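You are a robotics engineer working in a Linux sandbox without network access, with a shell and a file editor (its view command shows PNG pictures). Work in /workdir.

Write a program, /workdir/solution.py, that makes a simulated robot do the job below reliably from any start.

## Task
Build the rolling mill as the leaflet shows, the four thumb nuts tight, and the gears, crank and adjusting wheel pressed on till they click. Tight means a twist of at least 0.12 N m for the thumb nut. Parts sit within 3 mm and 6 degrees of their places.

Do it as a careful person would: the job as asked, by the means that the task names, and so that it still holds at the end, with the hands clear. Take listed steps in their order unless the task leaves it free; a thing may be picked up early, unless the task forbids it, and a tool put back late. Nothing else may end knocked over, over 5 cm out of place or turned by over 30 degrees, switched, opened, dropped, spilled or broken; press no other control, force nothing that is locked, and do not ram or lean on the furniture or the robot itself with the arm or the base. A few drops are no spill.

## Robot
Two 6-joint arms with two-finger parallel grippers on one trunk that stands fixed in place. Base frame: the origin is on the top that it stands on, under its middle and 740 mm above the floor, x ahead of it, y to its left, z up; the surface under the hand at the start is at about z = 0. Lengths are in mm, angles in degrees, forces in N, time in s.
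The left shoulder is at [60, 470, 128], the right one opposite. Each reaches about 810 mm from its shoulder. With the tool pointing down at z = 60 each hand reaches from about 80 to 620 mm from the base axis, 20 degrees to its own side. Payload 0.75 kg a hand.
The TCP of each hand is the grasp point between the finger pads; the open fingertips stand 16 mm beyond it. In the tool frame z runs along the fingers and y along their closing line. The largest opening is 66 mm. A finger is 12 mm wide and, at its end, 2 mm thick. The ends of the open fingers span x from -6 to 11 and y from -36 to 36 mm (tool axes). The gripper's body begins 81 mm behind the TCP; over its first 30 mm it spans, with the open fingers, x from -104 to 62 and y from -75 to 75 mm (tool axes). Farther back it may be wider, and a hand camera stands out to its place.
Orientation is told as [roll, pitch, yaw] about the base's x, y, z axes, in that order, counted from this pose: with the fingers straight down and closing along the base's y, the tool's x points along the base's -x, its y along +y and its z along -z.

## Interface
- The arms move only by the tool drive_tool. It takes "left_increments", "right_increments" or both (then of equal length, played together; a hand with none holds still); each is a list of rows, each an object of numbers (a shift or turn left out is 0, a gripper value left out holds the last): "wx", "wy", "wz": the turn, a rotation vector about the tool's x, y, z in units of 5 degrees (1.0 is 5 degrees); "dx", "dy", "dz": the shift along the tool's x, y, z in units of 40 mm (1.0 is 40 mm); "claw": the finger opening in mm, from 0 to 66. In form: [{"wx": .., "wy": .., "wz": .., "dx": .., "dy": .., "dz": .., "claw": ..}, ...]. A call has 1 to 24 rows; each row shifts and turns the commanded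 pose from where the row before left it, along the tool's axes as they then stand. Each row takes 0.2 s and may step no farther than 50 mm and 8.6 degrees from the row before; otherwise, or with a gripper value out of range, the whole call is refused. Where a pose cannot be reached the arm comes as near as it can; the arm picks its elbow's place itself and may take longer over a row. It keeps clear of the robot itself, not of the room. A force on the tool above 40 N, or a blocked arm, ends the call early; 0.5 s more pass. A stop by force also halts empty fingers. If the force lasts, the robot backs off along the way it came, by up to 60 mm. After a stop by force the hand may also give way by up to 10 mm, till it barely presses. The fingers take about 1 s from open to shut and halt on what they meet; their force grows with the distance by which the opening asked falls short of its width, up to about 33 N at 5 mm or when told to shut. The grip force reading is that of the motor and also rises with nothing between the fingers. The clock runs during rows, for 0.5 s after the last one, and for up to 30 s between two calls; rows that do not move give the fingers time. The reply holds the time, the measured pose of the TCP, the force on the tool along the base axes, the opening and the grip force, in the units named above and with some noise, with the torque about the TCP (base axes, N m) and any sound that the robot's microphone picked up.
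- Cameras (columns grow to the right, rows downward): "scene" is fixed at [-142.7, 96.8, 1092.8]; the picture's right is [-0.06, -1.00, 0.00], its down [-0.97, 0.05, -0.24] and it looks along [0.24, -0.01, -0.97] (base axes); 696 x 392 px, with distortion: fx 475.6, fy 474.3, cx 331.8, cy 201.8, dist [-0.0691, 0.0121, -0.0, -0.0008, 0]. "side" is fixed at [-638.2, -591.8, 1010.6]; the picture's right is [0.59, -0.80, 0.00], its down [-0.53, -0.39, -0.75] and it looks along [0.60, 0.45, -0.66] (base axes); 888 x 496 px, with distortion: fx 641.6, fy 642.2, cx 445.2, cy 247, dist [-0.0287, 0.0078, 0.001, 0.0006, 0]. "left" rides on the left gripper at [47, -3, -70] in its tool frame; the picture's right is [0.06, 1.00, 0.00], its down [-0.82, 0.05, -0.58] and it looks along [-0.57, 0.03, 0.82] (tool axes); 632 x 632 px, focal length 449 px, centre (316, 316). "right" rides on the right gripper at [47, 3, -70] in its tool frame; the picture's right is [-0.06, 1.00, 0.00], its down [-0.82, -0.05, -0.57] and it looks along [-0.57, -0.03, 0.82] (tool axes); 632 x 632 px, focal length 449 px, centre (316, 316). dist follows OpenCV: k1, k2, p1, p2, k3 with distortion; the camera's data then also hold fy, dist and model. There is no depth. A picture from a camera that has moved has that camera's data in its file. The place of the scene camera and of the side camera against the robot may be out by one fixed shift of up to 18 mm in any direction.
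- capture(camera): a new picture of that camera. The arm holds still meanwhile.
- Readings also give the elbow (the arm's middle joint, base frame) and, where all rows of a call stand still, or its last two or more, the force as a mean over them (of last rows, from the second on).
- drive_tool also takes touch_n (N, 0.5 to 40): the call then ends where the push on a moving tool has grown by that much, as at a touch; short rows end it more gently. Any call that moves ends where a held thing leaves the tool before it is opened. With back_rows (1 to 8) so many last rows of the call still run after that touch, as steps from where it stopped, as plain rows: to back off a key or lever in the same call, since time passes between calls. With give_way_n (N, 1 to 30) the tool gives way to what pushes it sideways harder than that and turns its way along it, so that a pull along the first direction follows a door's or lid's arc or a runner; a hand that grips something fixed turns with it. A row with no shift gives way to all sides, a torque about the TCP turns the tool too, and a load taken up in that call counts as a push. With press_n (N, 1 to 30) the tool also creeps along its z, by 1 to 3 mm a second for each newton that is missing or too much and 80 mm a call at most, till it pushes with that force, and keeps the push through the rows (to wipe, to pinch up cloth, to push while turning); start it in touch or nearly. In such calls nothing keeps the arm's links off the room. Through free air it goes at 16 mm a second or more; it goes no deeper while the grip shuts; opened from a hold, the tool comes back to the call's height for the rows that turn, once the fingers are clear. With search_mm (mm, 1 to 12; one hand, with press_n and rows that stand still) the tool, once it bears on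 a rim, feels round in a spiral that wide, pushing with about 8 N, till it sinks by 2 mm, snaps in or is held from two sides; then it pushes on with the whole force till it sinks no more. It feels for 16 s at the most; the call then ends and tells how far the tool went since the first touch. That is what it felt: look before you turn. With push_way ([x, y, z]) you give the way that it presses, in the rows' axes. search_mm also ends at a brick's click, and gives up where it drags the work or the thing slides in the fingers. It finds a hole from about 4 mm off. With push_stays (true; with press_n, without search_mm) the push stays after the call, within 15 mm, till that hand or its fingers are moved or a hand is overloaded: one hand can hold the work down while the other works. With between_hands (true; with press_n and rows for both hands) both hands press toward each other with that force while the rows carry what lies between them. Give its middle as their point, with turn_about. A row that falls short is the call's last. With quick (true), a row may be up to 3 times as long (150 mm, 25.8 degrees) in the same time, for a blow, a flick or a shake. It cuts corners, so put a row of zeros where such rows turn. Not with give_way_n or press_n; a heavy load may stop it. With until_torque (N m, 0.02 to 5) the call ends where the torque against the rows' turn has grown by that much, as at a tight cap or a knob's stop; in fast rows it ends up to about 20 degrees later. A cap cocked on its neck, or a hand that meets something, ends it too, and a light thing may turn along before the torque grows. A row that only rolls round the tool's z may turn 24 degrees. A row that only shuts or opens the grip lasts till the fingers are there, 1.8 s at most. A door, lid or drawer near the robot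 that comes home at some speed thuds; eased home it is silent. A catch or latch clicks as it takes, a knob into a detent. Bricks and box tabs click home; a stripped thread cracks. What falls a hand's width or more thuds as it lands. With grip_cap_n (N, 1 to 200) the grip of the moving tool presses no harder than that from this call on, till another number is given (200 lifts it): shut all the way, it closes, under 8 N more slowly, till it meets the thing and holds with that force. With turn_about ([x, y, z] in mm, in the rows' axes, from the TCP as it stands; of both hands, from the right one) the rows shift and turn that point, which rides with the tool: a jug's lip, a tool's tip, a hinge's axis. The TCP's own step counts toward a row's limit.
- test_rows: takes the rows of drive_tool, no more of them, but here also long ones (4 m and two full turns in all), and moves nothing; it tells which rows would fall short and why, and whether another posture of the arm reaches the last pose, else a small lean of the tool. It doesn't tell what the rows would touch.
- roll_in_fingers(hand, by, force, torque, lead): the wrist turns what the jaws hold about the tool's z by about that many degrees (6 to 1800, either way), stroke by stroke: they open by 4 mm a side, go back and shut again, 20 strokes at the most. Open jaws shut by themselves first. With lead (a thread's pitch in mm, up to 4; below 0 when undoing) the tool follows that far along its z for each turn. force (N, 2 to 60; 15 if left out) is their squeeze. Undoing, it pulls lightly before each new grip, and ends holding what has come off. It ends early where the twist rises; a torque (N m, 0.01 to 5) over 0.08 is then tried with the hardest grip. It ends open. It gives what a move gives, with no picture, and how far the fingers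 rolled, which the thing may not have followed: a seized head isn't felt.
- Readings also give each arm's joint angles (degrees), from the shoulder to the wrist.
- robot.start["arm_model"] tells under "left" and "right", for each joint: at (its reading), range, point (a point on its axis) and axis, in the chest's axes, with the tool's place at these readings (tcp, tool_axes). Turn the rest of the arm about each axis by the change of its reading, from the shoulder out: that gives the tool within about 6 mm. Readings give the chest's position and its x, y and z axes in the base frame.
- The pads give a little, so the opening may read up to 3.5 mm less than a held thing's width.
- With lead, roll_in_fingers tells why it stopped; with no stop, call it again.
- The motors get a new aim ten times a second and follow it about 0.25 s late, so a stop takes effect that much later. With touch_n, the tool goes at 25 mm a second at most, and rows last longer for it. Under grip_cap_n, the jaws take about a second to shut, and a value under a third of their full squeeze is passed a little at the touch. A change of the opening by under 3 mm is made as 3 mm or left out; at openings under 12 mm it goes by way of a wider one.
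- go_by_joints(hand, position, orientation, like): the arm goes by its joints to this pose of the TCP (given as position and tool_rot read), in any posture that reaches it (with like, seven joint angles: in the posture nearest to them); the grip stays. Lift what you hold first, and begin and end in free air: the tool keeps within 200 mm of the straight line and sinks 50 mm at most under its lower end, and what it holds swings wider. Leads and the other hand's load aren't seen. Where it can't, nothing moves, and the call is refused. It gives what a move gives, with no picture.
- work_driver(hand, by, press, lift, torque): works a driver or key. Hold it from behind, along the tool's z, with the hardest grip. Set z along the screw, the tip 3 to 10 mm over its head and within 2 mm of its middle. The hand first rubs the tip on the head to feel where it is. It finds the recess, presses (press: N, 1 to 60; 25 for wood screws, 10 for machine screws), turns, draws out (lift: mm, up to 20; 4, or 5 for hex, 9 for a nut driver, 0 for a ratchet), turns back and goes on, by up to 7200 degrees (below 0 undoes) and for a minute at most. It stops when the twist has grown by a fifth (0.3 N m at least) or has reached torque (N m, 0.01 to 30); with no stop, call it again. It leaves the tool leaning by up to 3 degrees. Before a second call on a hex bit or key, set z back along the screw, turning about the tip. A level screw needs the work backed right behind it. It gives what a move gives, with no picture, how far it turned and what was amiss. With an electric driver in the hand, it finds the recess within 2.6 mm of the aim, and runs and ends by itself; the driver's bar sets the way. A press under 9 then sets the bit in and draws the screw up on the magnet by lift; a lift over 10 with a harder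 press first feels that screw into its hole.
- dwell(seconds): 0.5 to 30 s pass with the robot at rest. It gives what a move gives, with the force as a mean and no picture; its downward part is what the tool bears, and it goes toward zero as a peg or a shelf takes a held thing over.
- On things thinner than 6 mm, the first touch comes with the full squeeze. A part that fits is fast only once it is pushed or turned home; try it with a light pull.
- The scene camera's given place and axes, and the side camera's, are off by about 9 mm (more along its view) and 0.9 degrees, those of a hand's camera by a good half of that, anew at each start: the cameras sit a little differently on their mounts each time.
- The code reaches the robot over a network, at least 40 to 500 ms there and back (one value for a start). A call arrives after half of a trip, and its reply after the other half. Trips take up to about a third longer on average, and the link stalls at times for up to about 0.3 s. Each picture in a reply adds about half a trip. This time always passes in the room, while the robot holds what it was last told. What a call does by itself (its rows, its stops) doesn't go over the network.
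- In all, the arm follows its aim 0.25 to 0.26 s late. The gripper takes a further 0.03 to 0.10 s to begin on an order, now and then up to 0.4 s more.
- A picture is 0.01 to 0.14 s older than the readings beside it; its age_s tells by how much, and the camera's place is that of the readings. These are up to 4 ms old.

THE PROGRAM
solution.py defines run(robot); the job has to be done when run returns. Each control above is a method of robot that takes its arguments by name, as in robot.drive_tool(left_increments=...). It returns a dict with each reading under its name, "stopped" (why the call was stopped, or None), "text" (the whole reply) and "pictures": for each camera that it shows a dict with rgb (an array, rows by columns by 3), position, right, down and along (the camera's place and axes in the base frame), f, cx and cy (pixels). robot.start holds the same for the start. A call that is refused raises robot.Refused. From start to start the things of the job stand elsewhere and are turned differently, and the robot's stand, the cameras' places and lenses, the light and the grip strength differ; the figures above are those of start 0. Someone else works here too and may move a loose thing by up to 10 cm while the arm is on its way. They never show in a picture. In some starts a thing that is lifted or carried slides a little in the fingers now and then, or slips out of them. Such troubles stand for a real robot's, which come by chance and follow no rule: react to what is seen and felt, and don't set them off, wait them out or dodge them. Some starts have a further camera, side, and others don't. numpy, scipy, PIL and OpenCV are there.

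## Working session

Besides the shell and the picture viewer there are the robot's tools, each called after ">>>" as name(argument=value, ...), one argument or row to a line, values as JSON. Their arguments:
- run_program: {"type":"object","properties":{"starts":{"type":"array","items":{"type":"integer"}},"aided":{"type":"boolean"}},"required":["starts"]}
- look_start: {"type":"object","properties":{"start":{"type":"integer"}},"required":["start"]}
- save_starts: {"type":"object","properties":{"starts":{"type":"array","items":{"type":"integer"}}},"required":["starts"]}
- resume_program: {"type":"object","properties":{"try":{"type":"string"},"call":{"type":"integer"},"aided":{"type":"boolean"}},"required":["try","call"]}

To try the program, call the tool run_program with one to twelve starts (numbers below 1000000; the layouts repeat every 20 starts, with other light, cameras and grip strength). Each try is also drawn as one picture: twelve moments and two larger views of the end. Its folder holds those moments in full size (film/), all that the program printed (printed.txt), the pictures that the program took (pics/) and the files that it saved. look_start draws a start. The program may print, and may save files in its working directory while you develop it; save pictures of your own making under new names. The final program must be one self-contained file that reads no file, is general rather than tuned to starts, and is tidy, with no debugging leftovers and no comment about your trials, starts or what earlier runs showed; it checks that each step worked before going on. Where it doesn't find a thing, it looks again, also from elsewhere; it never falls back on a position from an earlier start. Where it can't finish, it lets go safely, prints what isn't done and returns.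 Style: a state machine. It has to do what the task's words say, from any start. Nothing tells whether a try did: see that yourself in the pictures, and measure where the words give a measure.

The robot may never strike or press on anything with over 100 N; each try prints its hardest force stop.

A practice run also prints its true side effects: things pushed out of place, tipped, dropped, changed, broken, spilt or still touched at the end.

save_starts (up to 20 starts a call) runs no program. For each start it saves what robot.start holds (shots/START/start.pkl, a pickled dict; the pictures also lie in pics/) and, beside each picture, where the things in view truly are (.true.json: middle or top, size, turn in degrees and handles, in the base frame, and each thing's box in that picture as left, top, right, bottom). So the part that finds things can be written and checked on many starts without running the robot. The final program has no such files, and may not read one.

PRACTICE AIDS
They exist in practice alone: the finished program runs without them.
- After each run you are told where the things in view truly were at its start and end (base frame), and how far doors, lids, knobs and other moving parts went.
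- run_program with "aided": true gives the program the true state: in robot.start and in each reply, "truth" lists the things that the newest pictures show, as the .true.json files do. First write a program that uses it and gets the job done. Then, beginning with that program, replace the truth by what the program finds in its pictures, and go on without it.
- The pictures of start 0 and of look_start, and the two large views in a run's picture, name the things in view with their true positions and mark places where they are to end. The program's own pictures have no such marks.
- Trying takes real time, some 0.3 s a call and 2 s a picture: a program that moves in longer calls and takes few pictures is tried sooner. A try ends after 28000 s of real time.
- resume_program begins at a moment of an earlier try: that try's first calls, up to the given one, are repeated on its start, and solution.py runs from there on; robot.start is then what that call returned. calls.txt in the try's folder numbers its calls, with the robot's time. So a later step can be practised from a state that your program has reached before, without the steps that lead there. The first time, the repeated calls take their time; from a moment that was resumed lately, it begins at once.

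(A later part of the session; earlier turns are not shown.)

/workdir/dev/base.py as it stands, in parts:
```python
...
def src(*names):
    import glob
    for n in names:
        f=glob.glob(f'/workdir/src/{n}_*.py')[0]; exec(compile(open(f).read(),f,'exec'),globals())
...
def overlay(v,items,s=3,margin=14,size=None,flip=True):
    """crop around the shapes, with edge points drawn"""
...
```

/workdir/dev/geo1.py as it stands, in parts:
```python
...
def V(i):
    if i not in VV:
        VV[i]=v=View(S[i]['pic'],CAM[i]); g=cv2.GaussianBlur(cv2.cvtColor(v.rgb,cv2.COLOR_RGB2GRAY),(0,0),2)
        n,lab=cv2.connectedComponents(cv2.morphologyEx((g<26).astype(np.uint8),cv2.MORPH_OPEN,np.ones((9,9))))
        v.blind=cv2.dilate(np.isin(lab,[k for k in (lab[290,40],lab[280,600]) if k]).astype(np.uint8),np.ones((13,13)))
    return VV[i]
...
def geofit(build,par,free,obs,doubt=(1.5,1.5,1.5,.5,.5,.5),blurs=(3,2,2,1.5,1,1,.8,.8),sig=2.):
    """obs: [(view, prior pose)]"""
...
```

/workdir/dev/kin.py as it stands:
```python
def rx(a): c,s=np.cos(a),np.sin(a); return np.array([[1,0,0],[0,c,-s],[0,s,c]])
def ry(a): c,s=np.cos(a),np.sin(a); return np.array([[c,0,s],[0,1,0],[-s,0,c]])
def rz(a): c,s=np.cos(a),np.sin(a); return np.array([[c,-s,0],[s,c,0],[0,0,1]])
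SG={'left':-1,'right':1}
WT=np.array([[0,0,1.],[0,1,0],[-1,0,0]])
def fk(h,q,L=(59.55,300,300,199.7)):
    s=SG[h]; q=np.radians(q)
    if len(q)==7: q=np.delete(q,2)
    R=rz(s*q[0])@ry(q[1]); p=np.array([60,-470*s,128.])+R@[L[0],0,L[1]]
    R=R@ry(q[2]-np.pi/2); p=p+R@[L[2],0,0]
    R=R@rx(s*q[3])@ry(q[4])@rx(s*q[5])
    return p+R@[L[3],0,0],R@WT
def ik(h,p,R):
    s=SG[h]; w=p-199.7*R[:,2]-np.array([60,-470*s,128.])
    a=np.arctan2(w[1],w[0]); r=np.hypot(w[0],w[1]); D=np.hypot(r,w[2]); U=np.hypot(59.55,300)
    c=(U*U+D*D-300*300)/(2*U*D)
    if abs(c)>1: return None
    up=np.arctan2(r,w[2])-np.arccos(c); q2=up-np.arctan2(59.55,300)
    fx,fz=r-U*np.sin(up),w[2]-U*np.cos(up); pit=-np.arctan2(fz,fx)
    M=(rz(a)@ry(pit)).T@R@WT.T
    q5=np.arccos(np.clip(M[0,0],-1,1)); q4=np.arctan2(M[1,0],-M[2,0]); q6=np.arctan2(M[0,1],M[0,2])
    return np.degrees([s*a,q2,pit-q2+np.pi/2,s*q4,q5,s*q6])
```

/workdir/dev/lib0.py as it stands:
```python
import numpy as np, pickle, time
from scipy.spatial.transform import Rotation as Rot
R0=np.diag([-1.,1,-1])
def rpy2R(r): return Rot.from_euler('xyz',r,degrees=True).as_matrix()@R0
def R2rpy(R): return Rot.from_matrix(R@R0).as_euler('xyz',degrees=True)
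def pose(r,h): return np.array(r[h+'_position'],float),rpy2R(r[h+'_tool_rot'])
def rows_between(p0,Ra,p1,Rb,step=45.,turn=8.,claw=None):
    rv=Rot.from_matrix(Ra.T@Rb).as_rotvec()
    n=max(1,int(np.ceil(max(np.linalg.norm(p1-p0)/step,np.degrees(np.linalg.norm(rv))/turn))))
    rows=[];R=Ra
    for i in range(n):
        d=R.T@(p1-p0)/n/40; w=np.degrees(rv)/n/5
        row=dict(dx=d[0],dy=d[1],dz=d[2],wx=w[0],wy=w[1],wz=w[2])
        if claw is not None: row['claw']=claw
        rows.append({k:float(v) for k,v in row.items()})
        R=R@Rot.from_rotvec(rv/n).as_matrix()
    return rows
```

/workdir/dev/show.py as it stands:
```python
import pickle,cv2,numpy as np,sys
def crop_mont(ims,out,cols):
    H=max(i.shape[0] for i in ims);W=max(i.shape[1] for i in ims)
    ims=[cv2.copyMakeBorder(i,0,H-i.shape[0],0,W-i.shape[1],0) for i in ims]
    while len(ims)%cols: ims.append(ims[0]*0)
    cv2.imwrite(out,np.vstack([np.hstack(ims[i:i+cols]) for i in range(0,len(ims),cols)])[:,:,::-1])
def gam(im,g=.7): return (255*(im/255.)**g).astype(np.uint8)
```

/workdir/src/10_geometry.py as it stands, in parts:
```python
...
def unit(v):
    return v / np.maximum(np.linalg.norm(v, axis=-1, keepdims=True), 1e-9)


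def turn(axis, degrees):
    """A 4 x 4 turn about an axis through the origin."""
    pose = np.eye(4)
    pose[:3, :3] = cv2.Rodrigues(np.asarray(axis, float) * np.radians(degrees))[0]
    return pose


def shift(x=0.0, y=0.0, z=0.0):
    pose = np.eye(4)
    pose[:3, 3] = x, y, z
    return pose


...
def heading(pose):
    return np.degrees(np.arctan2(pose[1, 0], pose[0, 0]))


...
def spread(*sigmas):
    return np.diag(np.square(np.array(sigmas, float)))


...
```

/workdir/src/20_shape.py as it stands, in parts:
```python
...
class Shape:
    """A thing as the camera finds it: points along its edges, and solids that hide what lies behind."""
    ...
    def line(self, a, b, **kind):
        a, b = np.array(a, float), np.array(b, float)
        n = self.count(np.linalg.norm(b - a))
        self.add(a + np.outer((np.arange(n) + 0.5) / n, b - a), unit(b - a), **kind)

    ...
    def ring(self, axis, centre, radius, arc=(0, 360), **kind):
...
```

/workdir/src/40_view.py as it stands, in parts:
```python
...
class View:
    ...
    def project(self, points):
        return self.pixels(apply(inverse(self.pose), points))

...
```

View /workdir/pics/a.png

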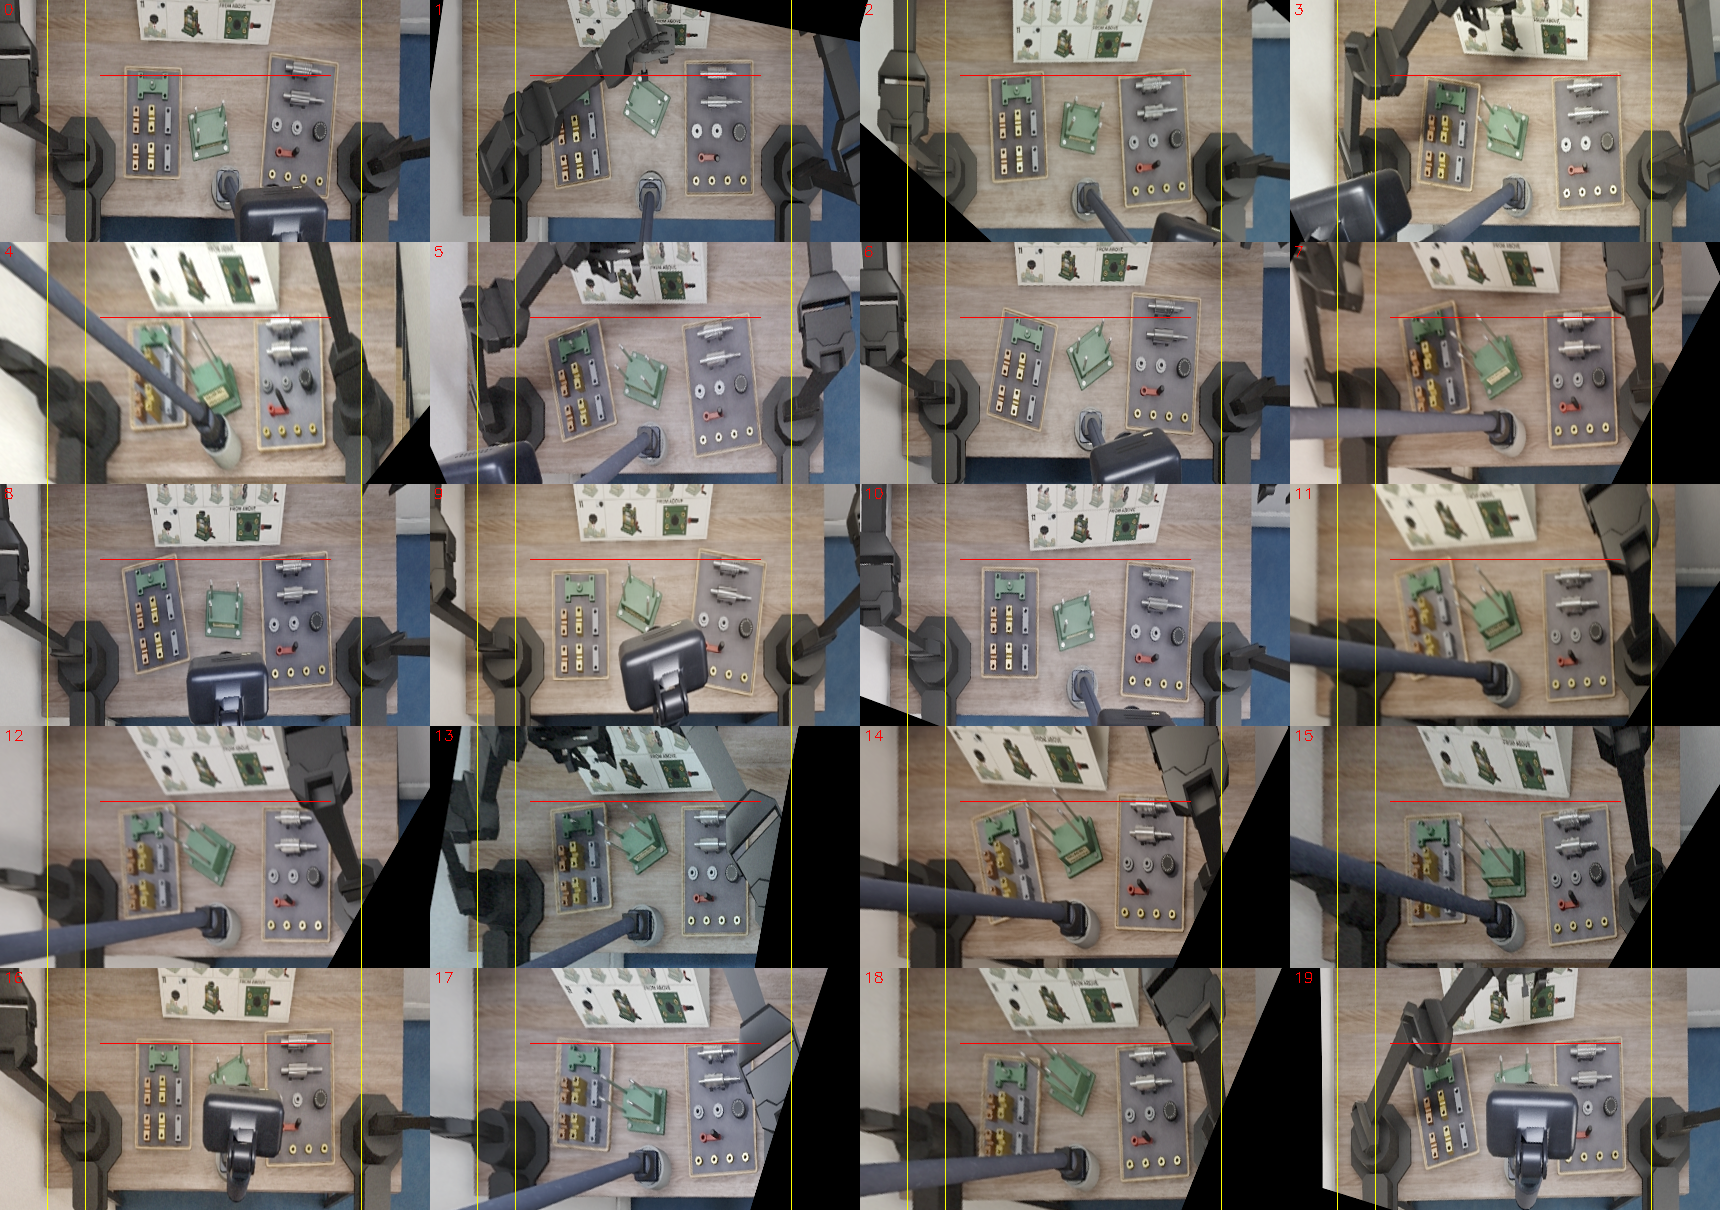

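```bash
cd /workdir; cat > /tmp/g.py <<'E'
exec(open('/workdir/dev/base.py').read()); src('10')
import json
for k in range(20):
    s=pickle.load(open(f'shots/{k}/start.pkl','rb'))
    t=json.load(open(f'/workdir/shots/{k}/pics/000_scene.true.json'))['things']
    fr=[(x['centre'][:2],x['yaw']) for x in t if x['name']=='mill frame']
    print(k,s['left_position'],s['left_tool_rot'],s['right_position'],s['right_tool_rot'],fr)
exec(open('dev/lib0.py').read()); exec(open('dev/kin.py').read())
L=pickle.load(open('runs/007_start8/lag.pkl','rb'))
print(L[5][2]['text'])
R=rpy2R([0,0,90])
E=[];Tq=[]
for tag,p,r in L:
    qc=ik('right',p,R); qm=ik('right',*pose(r,'right'))
    J=np.zeros((6,6)); p0,R0_=fk('right',qm)
    for j in range(6):
        q=qm.copy();q[j]+=.01;p1,R1=fk('right',q);J[:3,j]=(p1-p0)/np.radians(.01)/1000;J[3:,j]=Rot.from_matrix(R1@R0_.T).as_rotvec()/np.radians(.01)
    Tq.append(J.T@np.r_[r['right_wrist_force'],r['right_wrist_torque']]);E.append(qc-qm)
E=np.array(E);Tq=np.array(Tq)
for j in range(6):
    A=np.c_[E[:,j],np.ones(len(E))];c=np.linalg.lstsq(A,Tq[:,j],rcond=None)[0];print(j,c,np.std(Tq[:,j]-A@c),np.std(Tq[:,j]),E[:,j].min(),E[:,j].max())
E
python3 /tmp/g.py; cat runs/007_start8/calls.txt | head
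```

```text
0 [395.5, 471.2, 262.7] [0.0, 1.1, 0.0] [323.2, -313.3, 270.0] [-0.6, 0.9, 0.3] [([129.0, 60.0], -80.0)]
1 [287.7, 7.0, 225.6] [1.2, 0.7, -0.4] [393.9, -339.3, 228.6] [-0.4, 1.1, 0.3] [([203.0, 16.0], -117.0)]
2 [395.4, 468.9, 266.1] [0.1, 1.2, 0.1] [332.8, -411.6, 273.8] [-0.4, 0.8, 0.1] [([174.0, 17.0], -99.0)]
3 [287.6, 5.2, 226.2] [1.1, 0.6, -0.4] [277.5, -389.2, 344.7] [-0.3, 0.9, 0.1] [([154.0, 36.0], -103.0)]
4 [394.8, 469.7, 202.0] [0.1, 1.1, -0.1] [304.3, -377.3, 351.1] [-0.4, 1.0, 0.0] [([131.0, 22.0], -70.0)]
5 [287.2, 13.3, 225.4] [1.2, 0.6, -0.5] [418.0, -418.0, 253.5] [-0.2, 1.1, 0.1] [([154.0, 26.0], -107.0)]
6 [396.0, 471.8, 264.9] [0.0, 1.1, 0.0] [306.1, -323.8, 272.3] [-0.5, 0.8, 0.2] [([169.0, -2.0], -61.0)]
7 [287.8, -0.8, 225.6] [1.1, 0.6, -0.4] [371.6, -431.8, 307.7] [-0.2, 1.1, 0.1] [([158.0, 34.0], -65.0)]
8 [396.4, 469.0, 296.9] [0.1, 1.1, 0.1] [295.3, -370.6, 301.7] [-0.5, 0.9, 0.0] [([173.0, 8.0], -94.0)]
9 [394.9, 468.4, 221.8] [0.1, 1.1, 0.0] [415.7, -360.1, 228.7] [-0.4, 0.9, 0.1] [([188.0, 47.0], -114.0)]
10 [394.3, 472.0, 201.9] [0.0, 1.1, 0.0] [289.4, -418.6, 341.4] [-0.3, 1.0, 0.0] [([153.0, 26.0], -76.0)]
11 [396.3, 468.7, 304.9] [0.1, 1.1, 0.0] [304.8, -328.3, 312.2] [-0.6, 0.9, 0.2] [([158.0, 21.0], -69.0)]
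12 [395.0, 469.4, 221.8] [0.1, 1.1, -0.2] [414.3, -396.8, 228.5] [-0.3, 1.1, 0.2] [([172.0, 46.0], -116.0)]
13 [287.3, -0.9, 225.6] [1.3, 0.6, -0.5] [292.7, -299.2, 306.1] [-0.6, 0.9, 0.2] [([202.0, 14.0], -62.0)]
14 [395.6, 471.7, 251.2] [0.0, 1.1, 0.0] [320.9, -368.2, 258.8] [-0.3, 1.0, 0.1] [([189.0, 14.0], -68.0)]
15 [396.1, 471.6, 290.9] [0.0, 1.1, 0.0] [359.2, -379.6, 297.4] [-0.4, 1.1, 0.1] [([134.0, 11.0], -88.0)]
16 [396.1, 468.2, 281.6] [0.1, 1.1, -0.1] [316.1, -459.1, 289.5] [-0.1, 1.0, 0.0] [([180.0, -2.0], -64.0)]
17 [394.3, 471.5, 201.7] [-0.1, 1.2, 0.0] [300.2, -341.6, 347.6] [-0.5, 0.9, 0.0] [([141.0, 29.0], -95.0)]
18 [395.8, 471.9, 294.5] [0.0, 1.2, 0.0] [312.9, -277.8, 302.4] [-0.7, 0.9, 0.1] [([202.0, 39.0], -115.0)]
19 [287.7, -0.9, 225.9] [1.1, 0.6, -0.5] [340.1, -441.7, 252.6] [-0.2, 0.9, 0.0] [([187.0, 10.0], -79.0)]
t: 10.5
left_position: [396.6, 468.9, 297.1]
left_tool_rot: [0.1, 1.1, 0.0]
left_wrist_force: [-0.3, -0.5, -1.1]
left_wrist_torque: [0.0, -0.07, 0.01]
left_grip_width: 66.0
left_gripper_force: 0.0
left_joint angles: [0.2, -2.2, 0.0, 79.4, -0.1, 103.9, 0.2]
left_elbow: [108.1, 470.0, 430.0]
right_position: [171.7, -31.3, 187.2]
right_tool_rot: [-0.6, 0.8, 89.9]
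right_wrist_force: [-0.1, -2.9, 0.1]
right_wrist_torque: [-0.02, 0.04, -0.07]
right_grip_width: 66.0
right_gripper_force: 0.1
right_joint angles: [76.1, 19.3, 0.0, 71.6, -0.8, 89.8, -13.9]
right_elbow: [97.1, -319.0, 391.1]
right joints allow a turn about the tool's z of: [190.0, -160.0]
chest position: [-0.1, -0.1, 127.9]
chest axes: [[1.0, 0.0, 0.0], [0.0, 1.0, 0.0], [0.0, 0.0, 1.0]]
0 [-0.47 -0.08] 0.22283944596432786 0.25533217897833965 -0.6929740568235019 0.26727332507078927
1 [0.28 0.34] 0.510065064822402 0.528838957646451 -1.698812192404226 -0.028570190431189246
2 [-3.19  0.19] 0.5574144782017159 1.464425776985836 -0.6872360412503014 0.8285441554811399
3 [-0.42  0.36] 0.12738330166565098 0.12806584224099035 0.7193214902868192 0.8704985697579928
4 [4.14 0.66] 0.8145325578069375 0.9534000727666678 -0.4677250024589199 0.13065809764906078
5 [-0.17 -0.03] 0.023019101935782237 0.050148913040135815 -0.7803968029809703 0.2628090739349229
1 0.2 s test_rows
2 2.8 s drive_tool
3 2.9 s test_rows
4 5.2 s drive_tool
5 6.0 s drive_tool
6 6.9 s drive_tool
7 7.9 s drive_tool
8 8.8 s drive_tool
9 9.6 s drive_tool
10 10.5 s drive_tool
```

```bash
cd /workdir; ls -la /tmp/*.py; grep -l "def frame" /tmp/*.py; for f in $(grep -l "def frame\|def block\|def roller\|def gear\|def yoke\|def crank" /tmp/*.py); do echo "## $f"; cat $f; done | head -190
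```

```text
-rw-r--r-- 1 agent agent 1137 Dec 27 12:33 /tmp/g.py
-rw-r--r-- 1 agent agent 2286 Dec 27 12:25 /tmp/t.py
-rw-r--r-- 1 agent agent  674 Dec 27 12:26 /tmp/z.py
```

```bash
cd /workdir; cat > /tmp/g.py <<'E'
exec(open('/workdir/dev/geo1.py').read())
ims=[]
for c,yaw in(((216,-234),-87),((280,-222),-87)):
  for i in(13,14,17):
    v=V(i)
    # rectify on the plane through the roller axis that faces the camera
    ax=turn(Z,yaw)[:3,0]; mid=np.array([*c,22.])-ax*(15 if c[0]==216 else 6.5)
    e=v.pose[:3,3]-mid; n=unit(np.cross(e,ax))
    xs=np.arange(-60,90,.125); ys=np.arange(-18,18,.125)
    G=mid+xs[None,:,None]*ax+ys[:,None,None]*n
    u=v.project(G.reshape(-1,3)).reshape(len(ys),len(xs),2).astype(np.float32)
    im=gam(cv2.remap(v.rgb,u,None,cv2.INTER_CUBIC))
    for x in range(-60,90,10): cv2.line(im,(int((x+60)*8),0),(int((x+60)*8),14),(255,0,0),1); cv2.putText(im,str(x),(int((x+60)*8)+2,14),0,.4,(255,255,0),1)
    print(i,(e@ax),np.linalg.norm(e))
    ims.append(im)
crop_mont([ims[k] for k in(0,1,3,4,5)],'pics/a.png',1)
E
python3 /tmp/g.py
```

```text
13 11.809374712274542 236.69005773525186
14 35.83525973427975 166.98379133318554
17 18.04516218654753 240.76235021545656
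13 11.943427929781013 241.54318473020683
14 35.96931295178623 185.36629532571632
17 18.179215404054 269.5963398675371
```

View /workdir/pics/a.png

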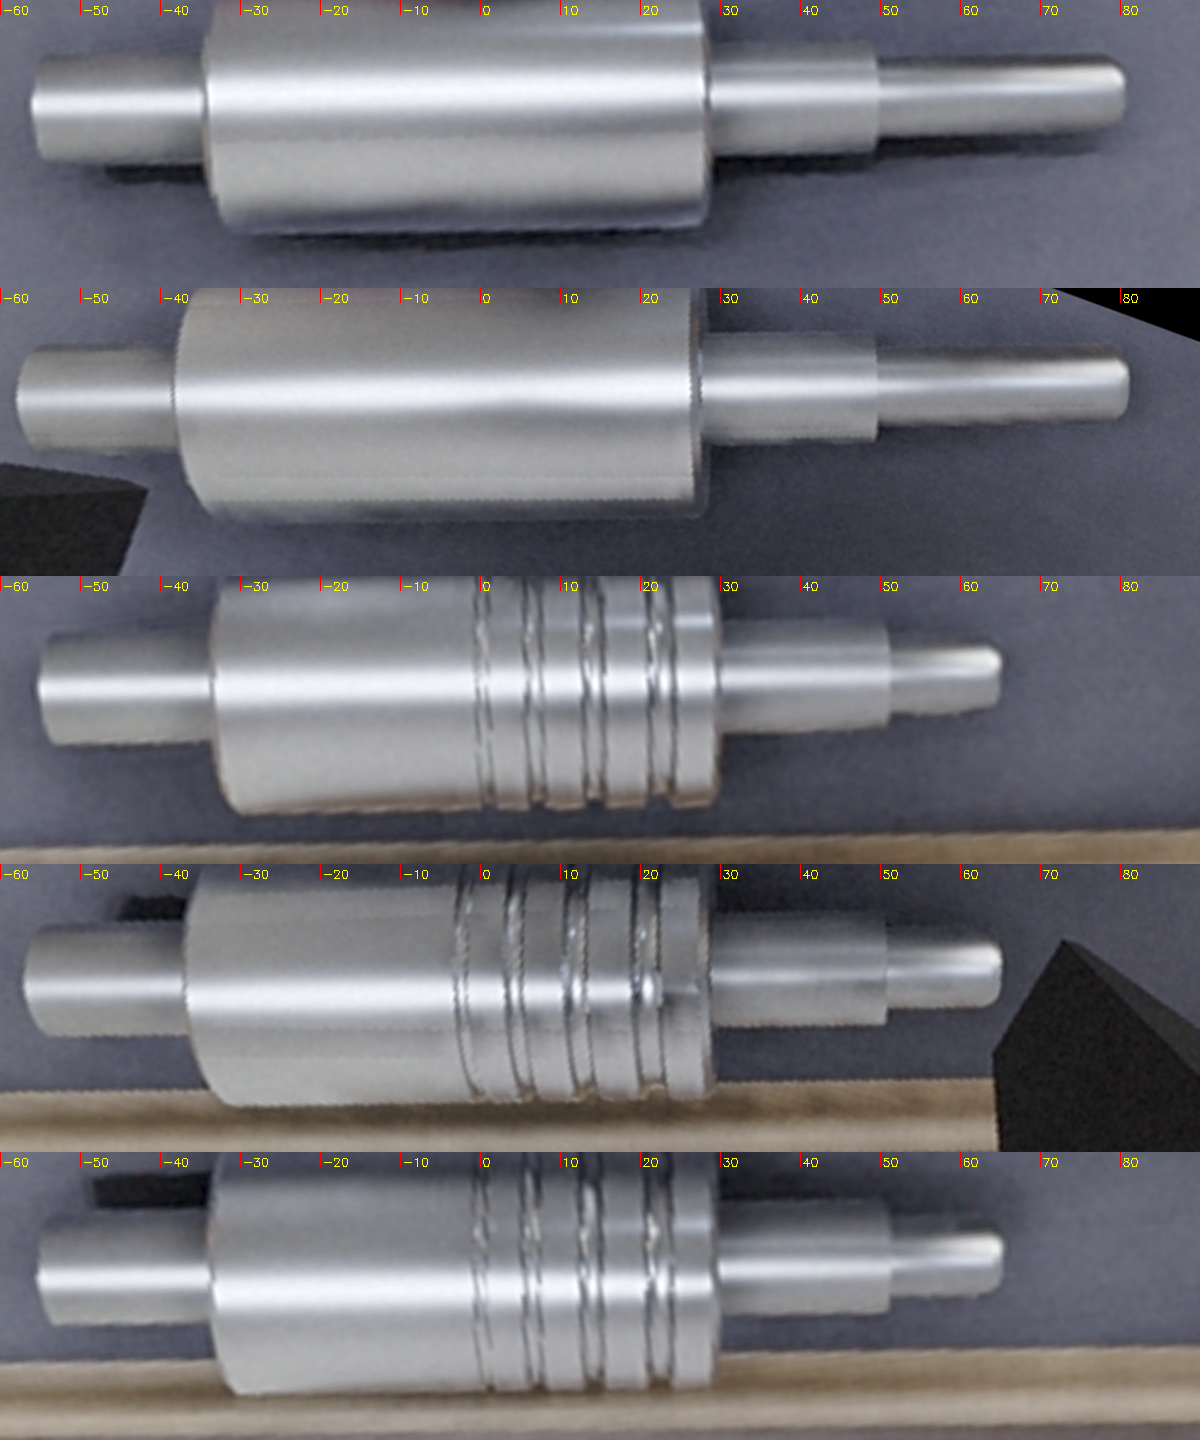

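```bash
cd /workdir; cat > /tmp/g.py <<'E'
exec(open('/workdir/dev/geo1.py').read())
def roller(tip=82,b=29.3,R=16,j0=52,j1=52,rj=7,rs=5,g=(),**k):
    s=Shape(1.5)
    s.rod(0,(-b,0,0),2*b,R)
    s.rod(0,(-j0,0,0),j0-b,rj,rims=(1,0))
    s.rod(0,(b,0,0),j1-b,rj,rims=(0,1))
    s.rod(0,(j1,0,0),tip-j1,rs,rims=(0,1))
    for n,x in k.items(): s.ring(0,(x,0,0),R,weight=.5)
    return s
ims=[]
for c,par in(((216,-234),dict(tip=81.3)),((280,-222),dict(tip=64.3,a0=.8,a1=2.4,b0=6.8,b1=8.8,c0=13.8,c1=16.3,d0=22,d1=25))):
    par=dict(dict(b=29.3,R=16,j0=51.5,j1=52,rj=7,rs=5),**par)
    obs=[]
    for i in(13,14,15,16,17,18,21,22,25,26):
        v=V(i);best=None
        for yaw in(-89,-87,-85,-83):
            ax=turn(Z,yaw)[:3,0]; T=shift(*(np.array([*c,22.])-ax*(15 if c[0]==216 else 6.5)))@turn(Z,yaw)
            f=v.fit(roller(**par),T,spread(2,2,.7,.1,.3,2),blurs=(5,4,3,2,2,1.5,1,1))
            if best is None or f.score>best.score: best=f
        if best.score>.35 and best.seen>250: obs.append((v,best.pose)); print(i,best.pose[:3,3],heading(best.pose),best.score)
    par,sh,poses=geofit(roller,par,list(par),obs,doubt=(1,1,.5,.1,.3,.5),blurs=(2,2,1.5,1,1,.8,.8))
    ims+=[overlay(v,[(sh,T)],size=420) for (v,_),T in list(zip(obs,poses))[:6]]
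crop_mont(ims,'/workdir/pics/a.png',4)
E
python3 /tmp/g.py
```

```text
13 [ 212.4  -216.98   22.06] -87.94137511799843 0.5988093931278653
15 [ 212.42 -217.44   21.87] -85.41553320957031 0.3901050441897656
16 [ 211.64 -218.93   22.95] -85.92450719296352 0.39954455581070947
17 [ 209.92 -217.27   21.71] -87.7722889545889 0.5947457720013487
18 [ 210.66 -217.78   20.82] -87.36809739384492 0.7157938276547964
21 [ 209.8  -217.17   21.56] -87.71259010535475 0.7038269209382988
22 [ 210.07 -218.13   21.81] -87.13481557239078 0.699619834364345
25 [ 208.31 -218.21   22.11] -87.36495873609408 0.6760578781880419
26 [ 209.37 -218.37   22.41] -87.15340393465415 0.6822223877218083
b=29.48(0.04) R=15.80(0.04) j0=52.00(0.09) j1=50.91(0.08) rj=6.96(0.03) rs=5.06(0.04) tip=81.35(0.14)
scores [0.59 0.36 0.38 0.61 0.71 0.71 0.7  0.69 0.68]
mean dev [ 0.23 -0.03  0.03 -0.   -0.01  0.04]
13 [ 278.43 -214.7    22.44] -89.49378333640357 0.4665396256065623
14 [ 280.59 -214.59   21.29] -90.2486148563516 0.4208816058517546
15 [ 274.97 -215.11   22.02] -88.0416439031753 0.6192323268275235
16 [ 277.27 -215.5    21.98] -90.23370173451498 0.40593057244910297
17 [ 280.61 -214.38   22.72] -86.14622972805846 0.47004685770086296
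18 [ 276.4  -215.26   22.15] -85.38348572129824 0.47951850936811263
21 [ 275.72 -214.6    22.21] -85.8229721819922 0.5059475942790262
22 [ 275.04 -215.34   21.62] -87.64339556054526 0.5541027839210652
25 [ 275.69 -214.27   23.17] -84.14784214638645 0.4453991898167715
26 [ 274.69 -215.52   21.92] -87.74235709924223 0.5450736958027713
b=29.55(0.04) R=15.88(0.03) j0=51.98(0.10) j1=50.99(0.08) rj=7.00(0.03) rs=4.84(0.04) tip=65.10(0.09) a0=1.06(0.07) a1=1.22(0.07) b0=6.88(0.06) b1=7.27(0.07) c0=13.56(0.06) c1=15.99(0.07) d0=21.12(0.06) d1=24.51(0.06)
scores [0.44 0.42 0.66 0.53 0.45 0.47 0.51 0.56 0.43 0.54]
mean dev [ 0.19 -0.23 -0.02  0.    0.18  0.16]
```

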